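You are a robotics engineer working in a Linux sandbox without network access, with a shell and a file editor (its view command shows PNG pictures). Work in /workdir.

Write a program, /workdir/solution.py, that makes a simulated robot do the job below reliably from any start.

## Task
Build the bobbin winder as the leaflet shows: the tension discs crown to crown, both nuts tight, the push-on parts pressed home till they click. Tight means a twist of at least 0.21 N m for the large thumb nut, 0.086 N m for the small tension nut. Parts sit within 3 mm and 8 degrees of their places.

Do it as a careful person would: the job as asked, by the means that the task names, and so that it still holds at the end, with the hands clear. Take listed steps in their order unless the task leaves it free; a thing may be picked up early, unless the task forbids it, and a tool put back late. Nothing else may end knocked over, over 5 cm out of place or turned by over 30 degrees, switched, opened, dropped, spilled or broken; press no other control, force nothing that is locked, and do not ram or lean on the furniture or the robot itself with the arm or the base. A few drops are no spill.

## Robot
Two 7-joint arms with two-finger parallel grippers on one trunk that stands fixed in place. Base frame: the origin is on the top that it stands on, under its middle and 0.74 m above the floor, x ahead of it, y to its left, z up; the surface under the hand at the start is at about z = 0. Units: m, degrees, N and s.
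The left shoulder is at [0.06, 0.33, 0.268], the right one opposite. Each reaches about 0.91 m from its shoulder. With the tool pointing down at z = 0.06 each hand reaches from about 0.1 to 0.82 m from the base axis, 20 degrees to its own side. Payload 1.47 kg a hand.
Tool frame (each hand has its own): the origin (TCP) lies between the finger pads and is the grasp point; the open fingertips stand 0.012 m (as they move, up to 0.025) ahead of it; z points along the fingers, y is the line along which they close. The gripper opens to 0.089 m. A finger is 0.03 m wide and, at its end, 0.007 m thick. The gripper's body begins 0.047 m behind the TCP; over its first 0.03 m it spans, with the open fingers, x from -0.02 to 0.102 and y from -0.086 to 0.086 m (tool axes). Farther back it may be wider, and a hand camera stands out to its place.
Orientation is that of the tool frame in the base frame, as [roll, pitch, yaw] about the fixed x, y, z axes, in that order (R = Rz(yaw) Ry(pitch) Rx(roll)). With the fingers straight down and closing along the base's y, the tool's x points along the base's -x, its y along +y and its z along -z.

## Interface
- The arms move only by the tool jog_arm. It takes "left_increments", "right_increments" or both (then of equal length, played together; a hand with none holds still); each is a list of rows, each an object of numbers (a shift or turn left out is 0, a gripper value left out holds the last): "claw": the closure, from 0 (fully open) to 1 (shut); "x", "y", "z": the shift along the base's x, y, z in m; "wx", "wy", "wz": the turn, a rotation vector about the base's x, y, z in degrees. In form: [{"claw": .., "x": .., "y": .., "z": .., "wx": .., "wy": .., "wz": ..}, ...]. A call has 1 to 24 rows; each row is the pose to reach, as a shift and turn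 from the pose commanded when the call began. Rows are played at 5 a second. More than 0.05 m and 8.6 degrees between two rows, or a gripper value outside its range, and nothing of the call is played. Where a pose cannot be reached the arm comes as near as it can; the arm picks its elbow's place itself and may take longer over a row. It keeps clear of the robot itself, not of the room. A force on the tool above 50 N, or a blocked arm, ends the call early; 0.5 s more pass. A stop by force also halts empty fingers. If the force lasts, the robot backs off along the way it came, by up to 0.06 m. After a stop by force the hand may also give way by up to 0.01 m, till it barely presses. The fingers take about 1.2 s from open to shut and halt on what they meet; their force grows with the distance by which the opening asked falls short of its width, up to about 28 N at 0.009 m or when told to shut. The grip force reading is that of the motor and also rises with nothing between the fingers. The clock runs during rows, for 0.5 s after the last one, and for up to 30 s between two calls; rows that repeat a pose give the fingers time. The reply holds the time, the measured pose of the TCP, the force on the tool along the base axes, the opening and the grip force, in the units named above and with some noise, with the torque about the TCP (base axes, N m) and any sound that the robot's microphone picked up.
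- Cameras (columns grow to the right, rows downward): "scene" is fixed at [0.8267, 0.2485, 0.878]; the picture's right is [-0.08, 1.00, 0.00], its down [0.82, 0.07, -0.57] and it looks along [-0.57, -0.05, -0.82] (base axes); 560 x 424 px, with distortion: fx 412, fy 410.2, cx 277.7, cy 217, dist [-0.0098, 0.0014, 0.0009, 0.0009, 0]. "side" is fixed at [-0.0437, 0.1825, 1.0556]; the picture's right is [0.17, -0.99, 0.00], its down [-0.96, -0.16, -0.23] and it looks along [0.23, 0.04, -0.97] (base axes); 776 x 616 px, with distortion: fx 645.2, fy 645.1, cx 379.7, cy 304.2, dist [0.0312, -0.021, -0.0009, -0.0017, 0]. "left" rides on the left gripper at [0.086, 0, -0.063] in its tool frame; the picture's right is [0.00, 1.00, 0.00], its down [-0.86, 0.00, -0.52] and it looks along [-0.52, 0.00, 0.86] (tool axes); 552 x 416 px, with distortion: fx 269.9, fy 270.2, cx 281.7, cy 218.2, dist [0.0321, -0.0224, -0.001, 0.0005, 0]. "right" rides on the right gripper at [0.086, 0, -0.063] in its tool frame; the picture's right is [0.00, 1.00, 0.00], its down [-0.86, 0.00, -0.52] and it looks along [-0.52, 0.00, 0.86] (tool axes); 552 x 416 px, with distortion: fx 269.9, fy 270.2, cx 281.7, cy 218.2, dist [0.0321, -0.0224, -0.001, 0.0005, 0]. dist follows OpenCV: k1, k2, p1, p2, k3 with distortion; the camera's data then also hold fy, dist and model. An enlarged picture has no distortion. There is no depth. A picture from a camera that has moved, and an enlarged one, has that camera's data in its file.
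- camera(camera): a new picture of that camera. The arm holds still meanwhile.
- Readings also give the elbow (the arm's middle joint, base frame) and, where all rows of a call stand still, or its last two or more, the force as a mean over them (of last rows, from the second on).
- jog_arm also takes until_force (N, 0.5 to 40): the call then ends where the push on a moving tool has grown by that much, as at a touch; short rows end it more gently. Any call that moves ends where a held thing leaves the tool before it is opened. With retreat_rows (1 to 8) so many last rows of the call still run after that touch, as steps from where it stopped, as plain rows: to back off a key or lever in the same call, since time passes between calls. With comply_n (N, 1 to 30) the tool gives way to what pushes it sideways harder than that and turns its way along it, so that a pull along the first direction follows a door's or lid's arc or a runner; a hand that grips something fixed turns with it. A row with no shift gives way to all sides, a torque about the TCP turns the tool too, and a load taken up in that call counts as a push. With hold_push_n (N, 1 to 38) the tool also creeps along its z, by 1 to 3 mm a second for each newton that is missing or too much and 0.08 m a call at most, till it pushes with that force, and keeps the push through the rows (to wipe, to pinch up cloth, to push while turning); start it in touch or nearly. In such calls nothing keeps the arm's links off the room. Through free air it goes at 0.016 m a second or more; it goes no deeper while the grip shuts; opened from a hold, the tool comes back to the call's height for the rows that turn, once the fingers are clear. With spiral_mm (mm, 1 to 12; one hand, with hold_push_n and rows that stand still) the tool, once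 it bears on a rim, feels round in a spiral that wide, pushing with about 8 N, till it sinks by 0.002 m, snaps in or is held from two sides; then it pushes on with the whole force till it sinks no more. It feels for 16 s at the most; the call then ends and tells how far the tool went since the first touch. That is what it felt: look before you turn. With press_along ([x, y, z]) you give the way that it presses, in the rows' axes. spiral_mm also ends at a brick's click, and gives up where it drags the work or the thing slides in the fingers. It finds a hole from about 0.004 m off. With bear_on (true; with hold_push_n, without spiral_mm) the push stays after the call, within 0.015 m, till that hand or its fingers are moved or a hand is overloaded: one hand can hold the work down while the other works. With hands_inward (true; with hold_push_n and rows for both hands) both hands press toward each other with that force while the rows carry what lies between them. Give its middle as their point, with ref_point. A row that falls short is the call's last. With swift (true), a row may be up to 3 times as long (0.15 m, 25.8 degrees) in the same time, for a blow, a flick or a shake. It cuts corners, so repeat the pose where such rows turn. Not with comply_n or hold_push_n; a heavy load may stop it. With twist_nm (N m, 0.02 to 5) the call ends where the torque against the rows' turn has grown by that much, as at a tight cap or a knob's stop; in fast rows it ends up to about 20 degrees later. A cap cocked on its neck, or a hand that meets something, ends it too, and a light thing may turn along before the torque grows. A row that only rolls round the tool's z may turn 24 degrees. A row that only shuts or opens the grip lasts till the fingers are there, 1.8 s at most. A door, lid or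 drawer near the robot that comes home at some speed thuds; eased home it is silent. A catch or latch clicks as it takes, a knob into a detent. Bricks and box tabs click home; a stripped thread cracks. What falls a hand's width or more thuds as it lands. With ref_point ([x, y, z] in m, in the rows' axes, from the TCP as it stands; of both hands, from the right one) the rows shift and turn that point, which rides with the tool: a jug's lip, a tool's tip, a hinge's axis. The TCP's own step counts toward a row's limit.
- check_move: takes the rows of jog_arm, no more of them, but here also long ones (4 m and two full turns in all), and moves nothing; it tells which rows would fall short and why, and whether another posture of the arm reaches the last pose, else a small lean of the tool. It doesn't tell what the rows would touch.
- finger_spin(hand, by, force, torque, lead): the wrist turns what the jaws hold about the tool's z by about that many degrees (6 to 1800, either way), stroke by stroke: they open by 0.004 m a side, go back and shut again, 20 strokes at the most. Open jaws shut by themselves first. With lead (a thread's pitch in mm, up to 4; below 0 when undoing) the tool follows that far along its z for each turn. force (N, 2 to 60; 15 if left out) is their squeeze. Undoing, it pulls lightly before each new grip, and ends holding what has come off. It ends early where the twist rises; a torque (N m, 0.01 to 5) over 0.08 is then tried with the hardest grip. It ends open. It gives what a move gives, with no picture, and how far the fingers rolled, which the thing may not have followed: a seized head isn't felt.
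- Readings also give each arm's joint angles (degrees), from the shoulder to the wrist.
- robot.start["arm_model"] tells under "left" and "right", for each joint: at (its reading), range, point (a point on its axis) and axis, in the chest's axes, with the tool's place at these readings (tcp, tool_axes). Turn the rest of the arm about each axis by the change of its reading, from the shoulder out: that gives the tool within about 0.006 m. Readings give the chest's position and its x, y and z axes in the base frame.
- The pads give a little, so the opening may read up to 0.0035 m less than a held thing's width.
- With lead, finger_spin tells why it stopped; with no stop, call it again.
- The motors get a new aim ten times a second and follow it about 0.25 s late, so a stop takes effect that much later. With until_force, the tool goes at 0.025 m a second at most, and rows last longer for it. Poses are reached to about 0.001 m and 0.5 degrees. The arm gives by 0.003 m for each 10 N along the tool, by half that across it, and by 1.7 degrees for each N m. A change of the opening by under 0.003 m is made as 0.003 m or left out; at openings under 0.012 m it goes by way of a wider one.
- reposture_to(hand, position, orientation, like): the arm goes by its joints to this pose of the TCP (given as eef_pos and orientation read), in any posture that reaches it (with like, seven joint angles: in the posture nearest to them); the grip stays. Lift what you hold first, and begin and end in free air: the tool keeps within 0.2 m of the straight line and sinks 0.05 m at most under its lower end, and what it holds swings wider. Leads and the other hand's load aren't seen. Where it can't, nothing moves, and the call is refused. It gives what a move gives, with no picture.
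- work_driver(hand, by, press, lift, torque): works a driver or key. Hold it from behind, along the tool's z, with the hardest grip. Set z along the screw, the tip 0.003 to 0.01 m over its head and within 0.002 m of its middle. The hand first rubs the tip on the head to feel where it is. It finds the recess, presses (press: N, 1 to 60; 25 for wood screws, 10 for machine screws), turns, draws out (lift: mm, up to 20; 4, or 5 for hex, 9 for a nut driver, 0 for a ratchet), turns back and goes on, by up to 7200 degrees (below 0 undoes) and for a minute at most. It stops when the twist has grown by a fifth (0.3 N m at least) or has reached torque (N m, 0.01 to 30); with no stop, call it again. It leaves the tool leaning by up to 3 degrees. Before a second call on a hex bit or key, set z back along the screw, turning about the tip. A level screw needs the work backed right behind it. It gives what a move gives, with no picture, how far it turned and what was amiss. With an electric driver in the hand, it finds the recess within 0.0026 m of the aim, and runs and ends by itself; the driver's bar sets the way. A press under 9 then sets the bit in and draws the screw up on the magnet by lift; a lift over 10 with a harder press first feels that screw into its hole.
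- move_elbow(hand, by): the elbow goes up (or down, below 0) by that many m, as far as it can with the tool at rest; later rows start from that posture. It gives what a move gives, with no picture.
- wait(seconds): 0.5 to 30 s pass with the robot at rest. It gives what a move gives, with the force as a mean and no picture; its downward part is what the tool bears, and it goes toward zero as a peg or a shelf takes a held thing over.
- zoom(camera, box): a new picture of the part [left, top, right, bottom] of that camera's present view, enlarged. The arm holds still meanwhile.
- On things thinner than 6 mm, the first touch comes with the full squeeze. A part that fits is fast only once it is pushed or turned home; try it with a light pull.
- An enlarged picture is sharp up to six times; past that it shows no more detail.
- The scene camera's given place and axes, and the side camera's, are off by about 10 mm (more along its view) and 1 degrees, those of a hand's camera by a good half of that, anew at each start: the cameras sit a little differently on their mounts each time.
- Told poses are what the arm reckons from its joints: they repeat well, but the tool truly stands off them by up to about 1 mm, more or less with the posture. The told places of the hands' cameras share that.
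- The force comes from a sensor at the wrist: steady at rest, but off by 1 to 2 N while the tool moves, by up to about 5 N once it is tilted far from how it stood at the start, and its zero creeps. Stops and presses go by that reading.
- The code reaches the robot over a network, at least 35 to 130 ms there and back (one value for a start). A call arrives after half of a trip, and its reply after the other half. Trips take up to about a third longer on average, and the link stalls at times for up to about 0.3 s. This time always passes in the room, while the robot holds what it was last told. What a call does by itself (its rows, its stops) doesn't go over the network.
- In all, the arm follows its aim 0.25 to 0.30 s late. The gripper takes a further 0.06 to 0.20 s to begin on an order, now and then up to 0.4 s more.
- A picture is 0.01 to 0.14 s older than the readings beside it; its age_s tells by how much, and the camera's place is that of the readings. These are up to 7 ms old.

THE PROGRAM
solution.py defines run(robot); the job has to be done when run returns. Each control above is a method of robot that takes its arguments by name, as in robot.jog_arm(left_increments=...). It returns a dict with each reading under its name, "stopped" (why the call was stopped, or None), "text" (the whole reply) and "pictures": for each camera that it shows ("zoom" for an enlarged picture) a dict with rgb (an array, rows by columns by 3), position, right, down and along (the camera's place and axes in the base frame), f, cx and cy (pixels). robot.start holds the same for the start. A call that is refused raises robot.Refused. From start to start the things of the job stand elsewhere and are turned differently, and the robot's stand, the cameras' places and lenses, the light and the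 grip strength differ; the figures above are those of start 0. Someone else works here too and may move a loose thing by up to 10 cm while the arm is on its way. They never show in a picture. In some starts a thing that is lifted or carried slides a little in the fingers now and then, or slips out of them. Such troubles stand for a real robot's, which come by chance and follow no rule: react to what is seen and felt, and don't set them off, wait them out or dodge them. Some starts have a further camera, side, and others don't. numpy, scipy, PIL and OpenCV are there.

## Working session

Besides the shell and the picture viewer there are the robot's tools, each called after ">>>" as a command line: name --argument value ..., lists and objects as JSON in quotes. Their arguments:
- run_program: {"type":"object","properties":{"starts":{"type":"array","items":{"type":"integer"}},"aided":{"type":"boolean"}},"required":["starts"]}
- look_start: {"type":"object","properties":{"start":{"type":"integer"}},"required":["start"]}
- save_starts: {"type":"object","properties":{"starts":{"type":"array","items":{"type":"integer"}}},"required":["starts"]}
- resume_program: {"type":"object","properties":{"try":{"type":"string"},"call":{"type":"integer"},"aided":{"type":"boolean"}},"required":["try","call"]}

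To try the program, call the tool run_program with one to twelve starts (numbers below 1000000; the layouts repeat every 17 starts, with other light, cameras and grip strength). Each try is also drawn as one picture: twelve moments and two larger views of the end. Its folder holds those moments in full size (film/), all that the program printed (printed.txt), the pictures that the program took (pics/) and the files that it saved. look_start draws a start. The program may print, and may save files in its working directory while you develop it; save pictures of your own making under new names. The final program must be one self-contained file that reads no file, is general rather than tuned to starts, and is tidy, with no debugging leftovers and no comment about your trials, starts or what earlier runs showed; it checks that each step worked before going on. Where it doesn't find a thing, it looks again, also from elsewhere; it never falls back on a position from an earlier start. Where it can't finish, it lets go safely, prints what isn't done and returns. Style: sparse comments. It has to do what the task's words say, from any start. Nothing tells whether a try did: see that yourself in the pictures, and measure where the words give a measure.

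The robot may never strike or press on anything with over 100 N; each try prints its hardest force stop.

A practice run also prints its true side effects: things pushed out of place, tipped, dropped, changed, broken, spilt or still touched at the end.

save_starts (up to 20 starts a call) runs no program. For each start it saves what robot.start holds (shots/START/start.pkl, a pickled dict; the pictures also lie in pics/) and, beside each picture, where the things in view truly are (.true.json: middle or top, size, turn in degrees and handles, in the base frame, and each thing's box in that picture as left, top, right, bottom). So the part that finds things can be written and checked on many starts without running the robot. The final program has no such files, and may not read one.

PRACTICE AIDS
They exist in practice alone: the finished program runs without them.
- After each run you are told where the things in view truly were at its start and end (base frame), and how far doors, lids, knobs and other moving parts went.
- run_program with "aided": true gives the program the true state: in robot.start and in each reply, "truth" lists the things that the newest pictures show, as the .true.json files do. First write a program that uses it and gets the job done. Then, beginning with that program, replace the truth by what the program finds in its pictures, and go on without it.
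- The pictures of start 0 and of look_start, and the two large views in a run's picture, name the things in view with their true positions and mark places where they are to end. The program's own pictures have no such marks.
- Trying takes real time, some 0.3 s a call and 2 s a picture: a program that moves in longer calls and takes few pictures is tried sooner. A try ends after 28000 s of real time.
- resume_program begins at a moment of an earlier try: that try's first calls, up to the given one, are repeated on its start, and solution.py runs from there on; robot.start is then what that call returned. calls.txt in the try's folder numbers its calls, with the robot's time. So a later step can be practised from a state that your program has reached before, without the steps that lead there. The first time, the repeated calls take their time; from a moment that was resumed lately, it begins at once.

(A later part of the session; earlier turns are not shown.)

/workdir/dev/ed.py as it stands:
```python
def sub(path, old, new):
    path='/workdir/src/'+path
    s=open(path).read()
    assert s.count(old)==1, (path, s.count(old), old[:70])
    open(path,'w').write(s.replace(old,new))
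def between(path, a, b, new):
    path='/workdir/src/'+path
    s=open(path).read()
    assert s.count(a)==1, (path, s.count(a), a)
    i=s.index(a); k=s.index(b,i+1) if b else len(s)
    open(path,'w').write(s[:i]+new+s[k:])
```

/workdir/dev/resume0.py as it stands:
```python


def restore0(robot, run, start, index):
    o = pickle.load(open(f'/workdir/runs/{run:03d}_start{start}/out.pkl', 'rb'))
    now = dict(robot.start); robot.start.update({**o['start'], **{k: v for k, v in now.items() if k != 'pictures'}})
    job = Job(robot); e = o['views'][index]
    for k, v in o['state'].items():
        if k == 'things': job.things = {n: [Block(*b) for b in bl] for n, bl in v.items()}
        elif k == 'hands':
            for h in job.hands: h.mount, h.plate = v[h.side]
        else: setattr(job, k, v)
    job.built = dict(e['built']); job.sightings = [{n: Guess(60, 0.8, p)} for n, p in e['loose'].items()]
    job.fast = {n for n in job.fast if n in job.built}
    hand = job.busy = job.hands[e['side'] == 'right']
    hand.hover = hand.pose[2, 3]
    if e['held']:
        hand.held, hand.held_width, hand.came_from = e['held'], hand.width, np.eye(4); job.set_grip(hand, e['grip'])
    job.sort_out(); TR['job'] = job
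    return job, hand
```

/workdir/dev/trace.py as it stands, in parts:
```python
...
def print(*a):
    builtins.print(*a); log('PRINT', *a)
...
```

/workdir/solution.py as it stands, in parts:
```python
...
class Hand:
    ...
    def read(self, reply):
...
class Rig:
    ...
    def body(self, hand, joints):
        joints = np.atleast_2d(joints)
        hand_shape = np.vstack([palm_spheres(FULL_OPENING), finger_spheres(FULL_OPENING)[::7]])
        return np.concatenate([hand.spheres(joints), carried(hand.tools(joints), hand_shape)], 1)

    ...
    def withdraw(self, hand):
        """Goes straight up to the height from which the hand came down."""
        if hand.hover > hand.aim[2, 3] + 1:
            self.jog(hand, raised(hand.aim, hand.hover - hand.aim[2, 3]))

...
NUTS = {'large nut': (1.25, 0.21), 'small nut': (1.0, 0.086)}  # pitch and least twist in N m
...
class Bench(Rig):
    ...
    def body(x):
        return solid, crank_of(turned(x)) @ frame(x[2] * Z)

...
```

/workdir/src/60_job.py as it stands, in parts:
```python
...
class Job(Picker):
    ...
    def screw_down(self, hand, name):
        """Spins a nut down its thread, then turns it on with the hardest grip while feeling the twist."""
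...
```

View /workdir/runs/054_start92/film.png

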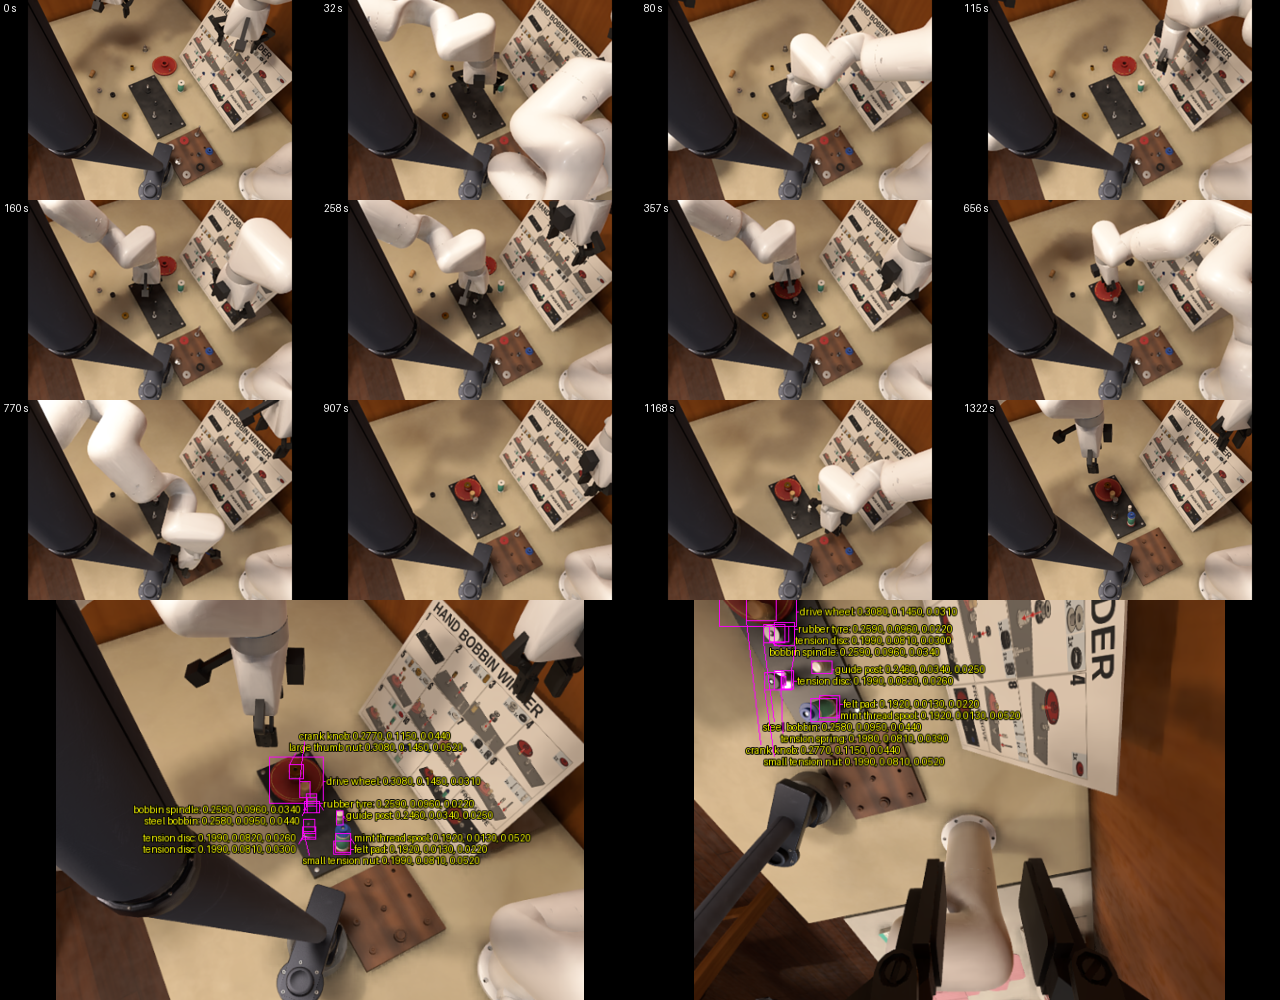

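```bash
cd /workdir; grep -v '#L ' src/60_job.py
```

```text
# ---------------------------------------------------------------- building

def common_shift(view, bodies, hiding):
    """How far from their reckoned places the picture shows these bodies, all together."""
    x = fit(lambda x: [(view, solid, moved(pose, x)) for solid, pose in bodies], np.zeros(3), [1, 1, 0.4],
            [2, 1.2, 0.7, 0.5], hiding)
    return x


class Job(Picker):
    """Puts the parts on, one after the other."""

    def __init__(self, robot):
        super().__init__(robot)
        self.fast, self.pressed, self.misses, self.turns = set(), set(), 0, 0

    def host_of(self, name):
        """The body that a part goes onto, with its pose on the plate."""
        host = PARTS[name].host
        if host == 'crank pin':
            return CRANK_PIN, crank_of(self.built['wheel'])
        if host in FIXTURES:
            return FIXTURES[host], on_plate(np.eye(4), host)
        return PARTS[host].solid, self.built[host]

    def home(self, name):
        """A part's place on the plate."""
        return self.host_of(name)[1] @ frame(PARTS[name].seat * Z)

    def assembly(self, hand):
        parts = [body for name, pose in self.built.items() for body in bodies_of(name, hand.plate @ pose)]
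        return plate_bodies(hand.plate) + parts

    def detour(self, name):
        """How far aside a part has to come down: an arm's foot may overhang the place of the wheel's rim."""
        axle = place_of(on_plate(self.plate, 'axle'))
        away = min(((axle - hand.foot - place_of(BULGE.pose)) * [1, 1, 0] for hand in self.hands), key=norm)
        overlap = BULGE.rounding + WHEEL.radius - norm(away)
        return unit(away) * min(overlap + 1, 3.7) * (name == 'wheel' and overlap > 0)

    def goal_of(self, name):
        part, home = PARTS[name], moved(self.plate @ self.home(name), self.detour(name))
        rise = max(part.way + 28 + 35 * self.detour(name).any(), CARRY_HEIGHT - home[2, 3])
        lifts = (0,) if name in NUTS else np.arange(0, min(part.way - 4, 37), 2)
        return Goal(home[None] if name == 'wheel' else spun(home), rise, lifts, () if name in NUTS else LEANS)

    def measure_home(self, hand, name):
        """Sees where the part in the hand has to go: by its host, or else by all that stands round it."""
        part, home, (solid, host) = PARTS[name], hand.plate @ self.home(name), self.host_of(name)
        host, tip = hand.plate @ host, apply(home, (part.way - 6 * (solid is not HOLE)) * Z)
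        view = self.zoom(hand, tip, 34)
        held = bodies_of(name, view.tool @ hand.grip)
        others = [body for body in self.assembly(hand) if not np.allclose(body[1], host)] + held
        may_lean = part.host == 'spool pin'
        solid, reach = (PIN_TIP, 6) if may_lean else (solid, 3)

        def host_at(x):
            if may_lean:
                return shifted(host, np.r_[0, 0, 0, np.degrees([-x[1], x[0], 0]) / solid.height])
            return moved(host, (*x, 0))

        def merit(x, slack=0.25):
            return view.support(solid, host_at(x), others, slack)[0] - 0.09 * norm(x) / reach

        starts = sorted(np.mgrid[-reach:reach + 1.0, -reach:reach + 1.0].reshape(2, -1).T, key=lambda x: -merit(x, 0.7))
        x = max((fit(lambda x: [(view, solid, host_at(x))], start, [1.5, 1.5], [1.2, 0.7, 0.4, 0.3], others)
                 for start in (*starts[:5], np.zeros(2))), key=merit)
        share, length = view.support(solid, host_at(x), others)
        if share > 0.45 and length > 12:
            sight = unit(tip - view.eye)
            if abs(sight[2]) < 0.4:  # a level view tells nothing about the distance
                x = x - unit(sight[:2]) * (unit(sight[:2]) @ x)
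            if may_lean:
                self.built[part.host] = inverse(hand.plate) @ host_at(x)
            return host_at(x) @ inverse(host) @ home
        return moved(home, common_shift(self.zoom(hand, tip, 140), self.assembly(hand), held))

    def tool_for(self, hand, pose):
        """The tool's pose that brings the held part to a pose with the least turn."""
        now = hand.aim @ hand.grip
        if hand.held != 'wheel':
            pose = frame(place_of(pose), np.degrees(np.cross(axis_of(now), axis_of(pose)))) @ moved(now, -place_of(now))
        return pose @ inverse(hand.grip)

    def carry(self, hand, name):
        """Brings the held part over its host; returns how far above its seat the fingers have to let it go."""
        for _ in range(3):
            option = self.reach(self.place_options(hand, name, hand.grip, hand.held_width, self.goal_of(name)))
            if option is None:
                break
            if not self.measure_grip(hand):
                return option.tag[1]
        self.set_down(hand)
        raise Trouble(f'the {name} cannot be put on as it was held')

    def put_on(self, hand, name):
        lift, way, snaps = self.carry(hand, name), PARTS[name].way, self.snaps
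        aside = apply(frame(turn=137 * self.misses * Z), 1.1 * bool(self.misses) * X)
        home = moved(self.measure_home(hand, name), aside)
        target, detour = self.tool_for(hand, home), self.detour(name)

        def limit(height):
            if name in (*NUTS, 'knob'):
                return 7
            if height > way - 1.2:
                return 9
            return 38 if name in PUSH_ON else 5 if height < 1.5 else 36 if name in SNUG else 12

        floor = way - 4 if name in NUTS else lift if lift else -14 if name == 'spool pin' else -2.5
        if detour.any():
            self.jog(hand, moved(target, detour + 44 * Z), step=15)
            self.ease(hand, moved(target, detour), moved(home, detour), 8, lambda height: 5, 0, 32)
        elif self.jog(hand, moved(target, (way + 6) * axis_of(home)), step=5, until_force=6):
            self.jog(hand, raised(hand.aim, 4))
        height = self.ease(hand, target, home, floor, limit, 3, way - 3)
        if height > way - (0.7 if name in NUTS else 3) and self.snaps == snaps:
            self.misses += 1
            if self.misses % 3 == 0:
                self.withdraw(hand)
                self.set_down(hand)
            raise Trouble(f'the {name} would not go on')
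        self.built[name] = self.home(name)
        if self.snaps > snaps:
            self.fast.add(name)
        if name in NUTS:
            self.screw_down(hand, name)
        self.let_go(hand, hand.width)
        self.sort_out()

    def screw_down(self, hand, name):
        """Spins a nut down its thread, then turns it on with the hardest grip while feeling the twist."""
        pitch, least = NUTS[name]
        hand.empty()
        for _ in range(5):
            reply = self.call('finger_spin', hand=hand.side, by=1800, force=15, torque=1.3 * least, lead=pitch)
            hand.aim = hand.pose
            if reply['stopped'] or hand.pose[2, 3] < self.tool_height(hand, name, 0) - 3:
                break
        if 'no room' in (reply['stopped'] or ''):
            self.spin_in_short_strokes(hand, name)
        elif not self.can_jog(hand, hand.aim @ frame(turn=45 * Z)):
            self.jog(hand, self.roll_limit(hand, -1))
        self.call('wait', seconds=1)
        rest, twists = hand.torque[2], [0]
        self.jog(hand, hand.aim, 0, dwell=2)
        while len(twists) < 20 and max(twists) < 1.45 * least:
            self.jog(hand, hand.aim @ frame(turn=2.2 * Z), dwell=2)
            twists.append(hand.torque[2] - rest)
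        if max(twists) > 1.2 * least:
            self.fast.add(name)

    def roll_limit(self, hand, sense):
        """How far one way, up to 45 degrees, the hand can roll about its own axis."""
        turns = (turn for turn in range(48, 3, -3) if self.can_jog(hand, hand.aim @ frame(turn=sense * turn * Z)))
        return hand.aim @ frame(turn=sense * (next(turns, 3) - 3) * Z)

    def spin_in_short_strokes(self, hand, name):
        """Turns a nut down where the wrist has little room to roll."""
        (pitch, least), width = NUTS[name], PARTS[name].holds[0].width + 6
        self.set_jaws(hand, width)
        self.jog(hand, raised(hand.aim, self.tool_height(hand, name, 1) - hand.aim[2, 3]), step=4, until_force=4)
        start, end = self.roll_limit(hand, -1), self.roll_limit(hand, 1)
        stroke = norm(turn_between(start, end))
        self.jog(hand, start)
        for _ in range(int(360 * PARTS[name].way / pitch / stroke) if stroke > 12 else 0):
            self.set_jaws(hand, 0)
            tight = self.jog(hand, end, twist_nm=least)
            self.set_jaws(hand, width)
            self.jog(hand, start)
            if tight:
                break

    def tool_height(self, hand, name, gap):
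        """The height of a hand that holds a part from above, this far over its seat."""
        hold = PARTS[name].holds[0]
        return (hand.plate @ self.home(name))[2, 3] + gap + hold.height - hold.depth + tip_reach(hold.width)

    def stand_over(self, name, tips, width, rise, yaws=YAWS):
        """Brings a hand over a part on its host; returns it and the pose with its tips that far above the seat."""
        options = []
        for hand in self.ready_hands():
            at = apply(hand.plate @ self.home(name), tips * Z) + tip_reach(width) * Z
            options += self.options(hand, [moved(downward(yaw), at) for yaw in yaws], width, rise,
                                    hand is not self.busy, near=(name, PARTS[name].host), held=('unseen',))
        option = self.reach(options)
        if option is None:
            raise Trouble(f'no hand gets over the {name}')
        return option.hand, option.pose

    def press(self, name, gap):
        """Presses a part home from above with the fingertips."""
        solid, snaps = PARTS[name].solid, self.snaps
        width = solid.bore + min(solid.bore + 2, solid.radius - 2) if solid.bore else 0

        def limit(height):
            return 40 if name in PUSH_ON else 36 if height > 1.5 else 8

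        self.pressed.add(name)
        hand, target = self.stand_over(name, solid.height, width, gap + 45)
        self.jog(hand, raised(target, gap + 7))
        tips = frame(apply(target, tip_reach(hand.width) * Z))
        self.ease(hand, target, tips, -6, limit, 0, gap + 2)
        if self.snaps > snaps:
            self.fast.add(name)
        self.withdraw(hand)
        self.set_jaws(hand, 2 * solid.radius + 10)

    def screw_again(self, name, gap):
        hold = PARTS[name].holds[0]
        hand, target = self.stand_over(name, gap + hold.height - hold.depth, hold.width + 8, 45)
        if self.jog(hand, target, step=4, until_force=4):
            raise Trouble(f'the fingers do not get round the {name}')
        self.screw_down(hand, name)
        self.let_go(hand, hand.width)

    def seen_on_host(self, hand, view, name):
        """The pose on its host that suits a picture of the part best, as a change from its place, and how well."""
        part, home = PARTS[name], hand.plate @ self.home(name)
        others = [(solid, pose) for solid, pose in self.assembly(hand) if solid is not part.solid]
        shift = common_shift(view, others, [(part.solid, home)])
        home, others = moved(home, shift), [(solid, moved(pose, shift)) for solid, pose in others]

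        def share(x, slack=0.6):
            return view.support(part.solid, shifted(home, np.array(x, float)), others, slack)[0]

        def fitted(starts):
            x = fit(lambda x: [(view, part.solid, shifted(home, x))], max(starts, key=share), [0.4, 0.4, 1, 3, 3, 1],
                    [1.2, 0.7, 0.4], others)
            return x, share(x, 0.25)

        tilts = np.arange(-6, 6.1, 1.2) if name == 'spool pin' else [0]
        x, score = fitted([(0, 0, z, a, b, 0) for z in (0, 1) for a in tilts for b in tilts])
        if score < 0.6:
            tilts = (-12, 0, 12) if part.solid.height < part.solid.radius else [0]
            higher = fitted([(*z * axis_of(home), a, b, 0) for z in np.arange(1, part.way + 2)
                             for a in tilts for b in tilts])
            x, score = higher if higher[1] > score + 0.12 else (x, score)
        return x, score

    def check_seat(self, name):
        """Sees how far a part stands above its seat, from other sides if need be."""
        part, hand, crowding = PARTS[name], self.busy, 0
        span, way = 22 + 1.1 * size_of(name), part.way
        middle = middle_of(name, self.plate @ self.home(name))
        near = norm((place_of(hand.pose) - middle)[:2]) < 40 and hand.pose[2, 3] < middle[2] + 150
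        for count in range(0 if near else 1, 4):
            if count == 0:
                view = self.zoom(hand, middle, span)
            else:
                hand, view = self.look(self.ready_hands(), middle + way / 2 * Z, 150 + way, span + way,
                                       yaw_costs=crowding, skip=(name, part.host))
                if view is None:
                    break
            crowding = crowding + 5 * np.cos(np.radians(YAWS - heading(view.eye - middle)) / 2) ** 4
            x, score = self.seen_on_host(hand, view, name)
            if score > 0.5:
                if name == 'spool pin':
                    leaning = shifted(hand.plate @ self.home(name), x * [0, 0, 0, 1, 1, 0])
                    self.built[name] = inverse(hand.plate) @ leaning
                return x[2]
        del self.built[name]
        self.fast.discard(name)
        self.last_seen[name] = middle
        self.sort_out()
        raise Trouble(f'the {name} is not in its place')

    def secure(self, name):
        """Tells whether a part is home and fast, and works at it if it is not."""
        gap = self.check_seat(name)
        drags = name in ('bush', 'wheel') and name not in self.pressed  # the nut would drag a proud one round
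        proud = gap > (1.1 if drags else 2.4) and name != 'felt'  # the spool takes the felt down with it
        if proud or name in (*PUSH_ON, *NUTS) and name not in self.fast:
            (self.screw_again if name in NUTS else self.press)(name, gap)
        elif name == 'knob' and self.turns < 9 and abs(heading(self.built['wheel'][:, 0])) > 2.5 + self.turns / 2:
            self.turn_wheel()
        else:
            return True
        return False

    def find_crank(self):
        """Sees how the wheel stands, by its crank pin or by the knob on that."""
        centre = apply(self.plate @ self.built['wheel'], 20 * Z)
        toward = heading(self.plate[:3, :3] @ self.built['wheel'][:3, 0])
        hand, view = self.look(self.ready_hands(), centre, 200, 140, skip=('axle', *self.built),
                               yaw_costs=self.random.uniform(0, 1.5, len(YAWS)) - np.cos(np.radians(YAWS - toward)))
        if view is None:
            raise Trouble('the wheel cannot be seen')
        wheel = hand.plate @ self.built['wheel']
        others = [body for body in self.assembly(hand) if body[0] not in (WHEEL, CRANK_PIN, KNOB)]
        wheel = shifted(wheel, fit(lambda x: [(view, WHEEL, shifted(wheel, x))], np.zeros(6), [1, 1, 0.5, 2, 2, 0.1],
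                                   [2.5, 1.5, 0.7, 0.4], others))
        bare, capped = find_on_crank(view, wheel, CRANK_PIN), find_on_crank(view, wheel, KNOB, (0, 3, 6, 9, 12))
        score, wheel = max(bare, capped, key=lambda found: found[0])
        if score > 10:
            self.built['wheel'] = inverse(moved(hand.plate, common_shift(view, others, [(WHEEL, wheel)]))) @ wheel
            if capped[0] > bare[0]:
                self.built['knob'] = self.home('knob')
                self.forget(middle_of('knob', self.pose_of('knob')), 14)
        self.sort_out()

    def turn_wheel(self):
        """Leads the knob between the open jaws toward the spindle, where the leaflet shows it."""
        self.turns += 1
        angle, slack = heading(self.built['wheel'][:, 0]), 3
        yaws = heading(self.plate[:, 0]) + angle + np.array([0, 180])
        hand, target = self.stand_over('knob', 25, 2 * (KNOB.radius + slack), 35, yaws)
        axle = place_of(hand.plate @ self.built['wheel'])
        turn = -np.clip(angle, -40, 40) - np.sign(angle) * np.degrees((slack + 2.3) / CRANK_RADIUS)
        if not self.jog(hand, target, step=4, until_force=4):
            self.jog(hand, frame(axle, turn * Z) @ frame(-axle) @ target, step=3, dwell=1, until_force=25)
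        self.let_go(hand, hand.width)

    def take_off(self, name):
        """Lifts a part off its host again and puts it on the bench."""
        hold = PARTS[name].holds[0]
        if name in self.built:
            hand, target = self.stand_over(name, hold.height - hold.depth, hold.width + 11, PARTS[name].way + 28)
            try:
                self.grasp(hand, name, hand.plate @ self.built.pop(name), hold, target)
            except Trouble:
                self.back_off(name)
                self.built[name] = self.home(name)
                self.check_seat(name)
                raise
        if self.busy.held:
            self.set_down(self.busy)

    def back_off(self, name):
        """Clears the hand after a mishap; a part that was lost over its host may have fallen onto it."""
        hand = self.busy
        if hand.held:
            return self.withdraw(hand)
        self.let_go(hand, max(hand.width, PARTS[name].holds[-1].width + 3))

    def build(self, name):
        """Keeps at a part till it is seen to be home."""
        self.misses, self.pressed, self.things['met'], trouble = 0, set(), [], f'the {name} does not come home'
        for _ in range(16):
            try:
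                if name == 'knob' and not self.busy.held:
                    self.find_crank()
                if name in self.built:
                    if self.secure(name):
                        return
                    continue
                if not self.busy.held:
                    self.fetch(name, self.goal_of(name))
                try:
                    self.put_on(self.busy, name)
                except Trouble:
                    astray = self.last_seen[name] - place_of(self.plate @ self.home(name))
                    if not self.busy.held and norm(astray[:2]) < 25:
                        self.built[name] = self.home(name)
                    raise
            except Trouble as mishap:
                trouble = str(mishap)
                self.back_off(name)
        raise Impasse(trouble)

    def leave(self):
        """Puts down whatever is still held and takes the hands up."""
        for hand in self.hands:
            if hand.held:
                self.withdraw(hand)
                self.set_down(hand)
        if self.built:
            self.look([self.busy], apply(self.plate, 30 * Z), 340, 260, skip=PARTS)


def run(robot):
    job, todo = Job(robot), list(PARTS)
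    try:
        job.survey()
        while todo:
            if job.detour(todo[0]).any():
                print("On its bush the wheel cannot pass the arm's foot, so the bush comes off and goes in after it.")
                todo.insert(1, 'bush')
                retried(job.take_off, 'bush')
            job.build(todo[0])
            del todo[0]
        print('The bobbin winder is built.')
    except Exception as reason:
        print(f'Stopped: {reason}. Not done:', ', '.join(todo))
    try:
        job.leave()
    except (Trouble, Impasse) as reason:
        print(f'The hands could not be cleared: {reason}.')
```

```bash
cd /workdir; grep -n "fast" src/*.py dev/trace.py dev/resume0.py dev/rv.py | head -20; cat > /tmp/e.py <<'EOF'
from ed import *
sub('60_job.py', "self.fast, self.pressed, self.misses, self.turns = set(), set(), 0, 0", "self.fast, self.pressed, self.misses, self.turns = {}, set(), 0, 0")
sub('60_job.py', """        if self.snaps > snaps:
            self.fast.add(name)
        if name in NUTS:
            self.screw_down(hand, name)
""", """        if name in NUTS:
            self.screw_down(hand, name)
        elif self.snaps > snaps:
            self.fast[name] = 'clicked'
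""")
sub('60_job.py', """        if max(twists) > 1.2 * least:
            self.fast.add(name)
""", """        if max(twists) > 1.2 * least:
            self.fast[name] = f'tight at {max(twists):.2f} N m'
""")
sub('60_job.py', """        if self.snaps > snaps:
            self.fast.add(name)
        self.withdraw(hand)
""", """        if self.snaps > snaps:
            self.fast[name] = 'clicked'
        self.withdraw(hand)
""")
sub('60_job.py', "self.fast.discard(name)", "self.fast.pop(name, None)")
sub('60_job.py', "        print('The bobbin winder is built.')\n", "        print('The bobbin winder is built:', ', '.join(f'{name} {how}' for name, how in job.fast.items()))\n")
EOF
cd dev; PYTHONPATH=. python3 /tmp/e.py; cd ..; grep -n "fast" src/*.py; cat src/[0-9]*.py | grep -v '#L ' | awk 'length>120'; ./build.sh; grep -n "log(\|#L\|open(\|pickle\|truth" solution.py | grep -v "np.log" ; python3 -m pyflakes solution.py 2>&1 | head
```

```text
src/20_arm.py:143:        """Each joint's axis, and how fast it moves a point that rides on the tool."""
src/60_job.py:18:        self.fast, self.pressed, self.misses, self.turns = set(), set(), 0, 0
src/60_job.py:129:            self.fast.add(name)
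src/60_job.py:156:            self.fast.add(name)
src/60_job.py:211:            self.fast.add(name)
src/60_job.py:270:        self.fast.discard(name)
src/60_job.py:276:        """Tells whether a part is home and fast, and works at it if it is not."""
src/60_job.py:280:        if proud or name in (*PUSH_ON, *NUTS) and name not in self.fast:
dev/trace.py:56:    st = {k: v for k, v in vars(job).items() if k in ('plate', 'room', 'board', 'leaflet', 'built', 'start_shape', 'fast', 'last_seen')}
dev/resume0.py:13:    job.fast = {n for n in job.fast if n in job.built}
src/20_arm.py:143:        """Each joint's axis, and how fast it moves a point that rides on the tool."""
src/60_job.py:18:        self.fast, self.pressed, self.misses, self.turns = {}, set(), 0, 0
src/60_job.py:131:            self.fast[name] = 'clicked'
src/60_job.py:156:            self.fast[name] = f'tight at {max(twists):.2f} N m'
src/60_job.py:211:            self.fast[name] = 'clicked'
src/60_job.py:270:        self.fast.pop(name, None)
src/60_job.py:276:        """Tells whether a part is home and fast, and works at it if it is not."""
src/60_job.py:280:        if proud or name in (*PUSH_ON, *NUTS) and name not in self.fast:
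src/60_job.py:394:        print('The bobbin winder is built:', ', '.join(f'{name} {how}' for name, how in job.fast.items()))
2273 solution.py
975:# Ranges of log(red / green), log(blue / green) and log(green).
python3.13: No module named pyflakes
```

```bash
cd /workdir; cat > /tmp/lint.py <<'EOF'
import ast, builtins, re
src=open('solution.py').read(); tree=ast.parse(src)
top=set(dir(builtins))
for n in tree.body:
    if isinstance(n,(ast.FunctionDef,ast.ClassDef)): top.add(n.name)
    else:
        for m in ast.walk(n):
            if isinstance(m,ast.Name) and isinstance(m.ctx,ast.Store): top.add(m.id)
            if isinstance(m,ast.alias): top.add((m.asname or m.name).split('.')[0])
def funcs(body):
    for n in body:
        if isinstance(n,ast.FunctionDef): yield n
        elif isinstance(n,ast.ClassDef): yield from funcs(n.body)
for f in funcs(tree.body):
    st=set(); ld=set(); args=set()
    for m in ast.walk(f):
        if isinstance(m,ast.Name): (st if isinstance(m.ctx,ast.Store) else ld).add(m.id)
        if isinstance(m,ast.arg): args.add(m.arg)
        if isinstance(m,ast.FunctionDef) and m is not f: st.add(m.name)
        if isinstance(m,ast.ExceptHandler) and m.name: st.add(m.name)
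    if st-ld-{'_'}: print(f.name,'unused',st-ld-{'_'})
    if args-ld-{'self','_'}: print(f.name,'unused args',args-ld-{'self','_'})
    if ld-st-args-top: print(f.name,'UNDEFINED',ld-st-args-top)
    if len(re.findall(r'\b'+f.name+r'\b',src))<2 and not f.name.startswith('__'): print('never called',f.name)
    for a,b in zip(f.body,f.body[1:]):
        if isinstance(a,ast.Assign) and isinstance(b,ast.Return) and isinstance(b.value,ast.Name) and isinstance(a.targets[0],ast.Name) and a.targets[0].id==b.value.id: print(f.name,'assign-then-return',a.lineno)
for n in top-set(dir(builtins)):
    if len(re.findall(r'\b'+n+r'\b',src))<2: print('unused global',n)
for a in set(re.findall(r'self\.(\w+)',src)):
    if len(re.findall(r'\b'+a+r'\b',src))<2: print('attr once',a)
EOF
python3 /tmp/lint.py; grep -n "#" solution.py | grep -v '^[0-9]*:# ----' | cut -c1-170; sed -n 1,22p solution.py
```

```text
blocks unused args {'eye'}
common_shift assign-then-return 1891
never called run
unused global run
442:SELF_CLEARANCE = 18  # about how near the robot lets its parts come to each other
444:JOINT_STIFFNESS = np.array([790, 1140, 1140, 1540, 450, 550, 220])  # N m a radian
446:# Spheres round the links of the right arm as it stands straight up: link, x, y, z from its foot, radius.
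898:TOP = 12  # height of the plate and of the peg board
947:# The jaws take a part by a width at a height, their tips that much deeper.
950:# The parts in the leaflet's order. Each slides a way along its host, till its foot is seat above the host's foot.
973:NUTS = {'large nut': (1.25, 0.21), 'small nut': (1.0, 0.086)}  # pitch and least twist in N m
975:# Ranges of log(red / green), log(blue / green) and log(green).
1362:        if name == 'spool pin' and abs(pose[2, 2]) < 0.5:  # any straight edge passes for its shaft
1416:        above = (middle - middle_of(name, resting))[2]  # a dark chamfer makes a part look smaller, hence lower
1547:THIN = 1  # with less headroom a part has to be pinched by the fingers' corners
1550:# A held part is to come down by rise to any of the poses, and may be let go above it by any of the lifts.
1695:            if thin:  # the full squeeze would make the fingers ride up on it while it lies
1839:        wide_bore = PARTS[name].solid.bore > 6  # the tips' short edge would wedge in it
1957:            if abs(sight[2]) < 0.4:  # a level view tells nothing about the distance
2156:        drags = name in ('bush', 'wheel') and name not in self.pressed  # the nut would drag a proud one round
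2157:        proud = gap > (1.1 if drags else 2.4) and name != 'felt'  # the spool takes the felt down with it
"""Builds the hand bobbin winder. Lengths are in mm, angles in degrees, poses are 4x4 frames."""
from collections import namedtuple

import cv2
import numpy as np
from scipy.optimize import linear_sum_assignment
from scipy.spatial.transform import Rotation

X, Y, Z = np.eye(3)


class Trouble(Exception):
    """A step did not work out."""


class Impasse(Exception):
    """A step did not work out, and trying again will not help."""


def retried(step, *arguments):
    for _ in range(3):
        try:
```

```bash
cd /workdir; grep -n "def blocks(" -B3 -A8 src/*.py; grep -n "def common_shift" -A7 src/60_job.py; cat dev/trace.py
```

```text
src/10_vision.py-78-        keep = keep[~self.blocks(points[keep], eye)]
src/10_vision.py-79-        return points[keep], tangents[keep], weights[keep]
src/10_vision.py-80-
src/10_vision.py:81:    def blocks(self, points, eye):
src/10_vision.py-82-        """Whether the body lies between each point and the eye."""
src/10_vision.py-83-        rays = unit(eye - points)
src/10_vision.py-84-        nearest = ((self.height / 2 * Z - points) * rays).sum(1)
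src/10_vision.py-85-        span = np.hypot(self.radius, self.height / 2)
src/10_vision.py-86-        first = np.maximum(nearest - span, 0.4)
src/10_vision.py-87-        steps = first[:, None] + np.maximum(nearest + span - first, 0)[:, None] * np.linspace(0, 1, 80)
src/10_vision.py-88-        x, y, z = (points.T[..., None] + rays.T[..., None] * steps) / self.GRAIN
src/10_vision.py-89-        rows = np.clip(z + 4.5, 0, self.mask.shape[0] - 1).astype(int)
--
src/10_vision.py-108-                found.append((line - self.height * Z, np.tile(along, (40, 1)), np.full(40, length / 2)))
src/10_vision.py-109-        return [np.concatenate(part) for part in zip(*found)]
src/10_vision.py-110-
src/10_vision.py:111:    def blocks(self, points, eye):
src/10_vision.py-112-        return np.zeros(len(points), bool)
src/10_vision.py-113-
src/10_vision.py-114-
src/10_vision.py-115-class View:
src/10_vision.py-116-    """A pinhole picture; of a hand camera also with the tool's pose and opening."""
src/10_vision.py-117-
src/10_vision.py-118-    def __init__(self, picture, mount=np.eye(4), tool=None, width=None):
src/10_vision.py-119-        self.rgb = np.asarray(picture['rgb'], np.float32)
--
src/20_arm.py-208-            hand.read(reply)
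src/20_arm.py-209-        return reply
src/20_arm.py-210-
src/20_arm.py:211:    def blocks(self, skip=()):
src/20_arm.py-212-        return [block for name, blocks in self.things.items() if name not in skip for block in blocks]
src/20_arm.py-213-
src/20_arm.py-214-    def hand_room(self, poses, width, load=NOTHING, near=(), held=()):
src/20_arm.py-215-        """The room round a hand; its fingers may touch the things in near, and all of it those in held."""
src/20_arm.py-216-        fine = carried(poses, np.vstack([finger_spheres(width), load]))
src/20_arm.py-217-        return np.minimum(distances(self.blocks((*near, *held)), fine).min(1),
src/20_arm.py-218-                          distances(self.blocks(held), carried(poses, palm_spheres(width))).min(1))
src/20_arm.py-219-
5:def common_shift(view, bodies, hiding):
6-    """How far from their reckoned places the picture shows these bodies, all together."""
7-    x = fit(lambda x: [(view, solid, moved(pose, x)) for solid, pose in bodies], np.zeros(3), [1, 1, 0.4],
8-            [2, 1.2, 0.7, 0.5], hiding)
9-    #L log('   common shift', x)
10-    return x
11-
12-


# ======== development trace (not part of the final program)
import pickle, time, os
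np.set_printoptions(precision=2, suppress=True, linewidth=200)
TR = dict(n=0, views=[], t=0, truth={})
import builtins
def log(*a):
    if 'f' not in TR: TR['f'] = open('log.txt', 'w')
    builtins.print(*a, file=TR['f'], flush=True)
def print(*a):
    builtins.print(*a); log('PRINT', *a)
def _short(v):
    if isinstance(v, list) and v and isinstance(v[0], dict):
        return f"{len(v)}r:" + ' '.join(f"{k}={x * (1000 if k in 'xyz' else 1):.2f}" for k, x in v[-1].items() if abs(x) > 1e-5 or k == 'claw')
    if isinstance(v, list): return str(np.round(v, 3).tolist())
    return str(v)
def _call(self, control, **a):
    try:
        r = _call0(self, control, **a)
    except Trouble as e:
        log('  REFUSED', control, {k: _short(v) for k, v in a.items()}, e); raise
    TR['t'] = r.get('t', TR['t']); TR['last'] = r; TR['n'] += 1
    if 'truth' in r: TR['truth'] = r['truth']
    side = a.get('hand') or a.get('camera') or ('left' if 'left_increments' in a else 'right')
    h = self.hands[side == 'right']
    if control in ('zoom', 'camera'):
        TR['pic'] = r['pictures'].get('zoom') or r['pictures'][side]
    else:
        extra = ''
        if control == 'wait': h = TR.get('hand', h)
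        TR['hand'] = h
        if control == 'reposture_to': extra = 'dq %s' % np.abs(np.degrees(h.joints) - a['like']).max().round(); a = dict(hand=side, like=[round(x) for x in a['like']])
        lines = [l for l in r['text'].split('\n') if not l.startswith(('left_', 'right_', 'chest', 't:', 'truth', 'left joints', 'right joints', 'stopped'))]
        log(f"  [{TR['t']:.1f}] {control}", ' '.join(f'{k}:{_short(v)}' for k, v in a.items()), '->', place_of(h.pose).round(1), f'w{h.width:.1f}', 'F', h.force.round(1), extra, (r['stopped'] or '')[:90], '|', ' / '.join(lines)[:400])
    return r
_call0 = Rig.call; Rig.call = _call
def _zoom(self, hand, point, span):
    v = _zoom0(self, hand, point, span); v.id = len(TR['views'])
    TR['views'].append(dict(pic=TR['pic'], call=TR['n'], mount=hand.mount.copy(), tool=hand.pose.copy(), width=hand.width, side=hand.side, point=np.array(point), span=span, truth=TR['truth'], t=TR['t'], tag=TR.get('tag'), fn=__import__('sys')._getframe(1).f_code.co_name, grip=hand.grip, held=hand.held, built=dict(getattr(self, 'built', {})), loose={n: g.pose for n, g in getattr(self, 'loose', {}).items()}))
    log(f'  view {v.id} {hand.side} at', np.round(point), span)
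    return v
_zoom0 = Rig.zoom; Rig.zoom = _zoom
def truth_grip(hand):
    for t in TR['last'].get('truth', []):
        c = 1000 * np.array(t['centre'])
        m = apply(hand.pose @ hand.grip, PARTS[hand.held].solid.height / 2 * Z)
        if norm(c - m) < 12: log('   truth-est (tool axes)', t['name'], (c - m) @ hand.pose[:3, :3], t['tilt'], round(tilt_of(hand.pose @ hand.grip)))
_run0 = run
def run(robot):
    try:
        _run0(robot)
    finally:
        print('t', TR['t'], 'cpu', round(time.process_time())); dump(TR['job'])
def dump(job):
    st = {k: v for k, v in vars(job).items() if k in ('plate', 'room', 'board', 'leaflet', 'built', 'start_shape', 'fast', 'last_seen')}
    st['things'] = {k: [tuple(b) for b in v] for k, v in job.things.items()}
    st['hands'] = {h.side: (h.mount, h.plate) for h in job.hands}
    pickle.dump(dict(views=TR['views'], state=st, start=job.robot.start, extra=TR.get('extra')), open('out.pkl', 'wb'))
```

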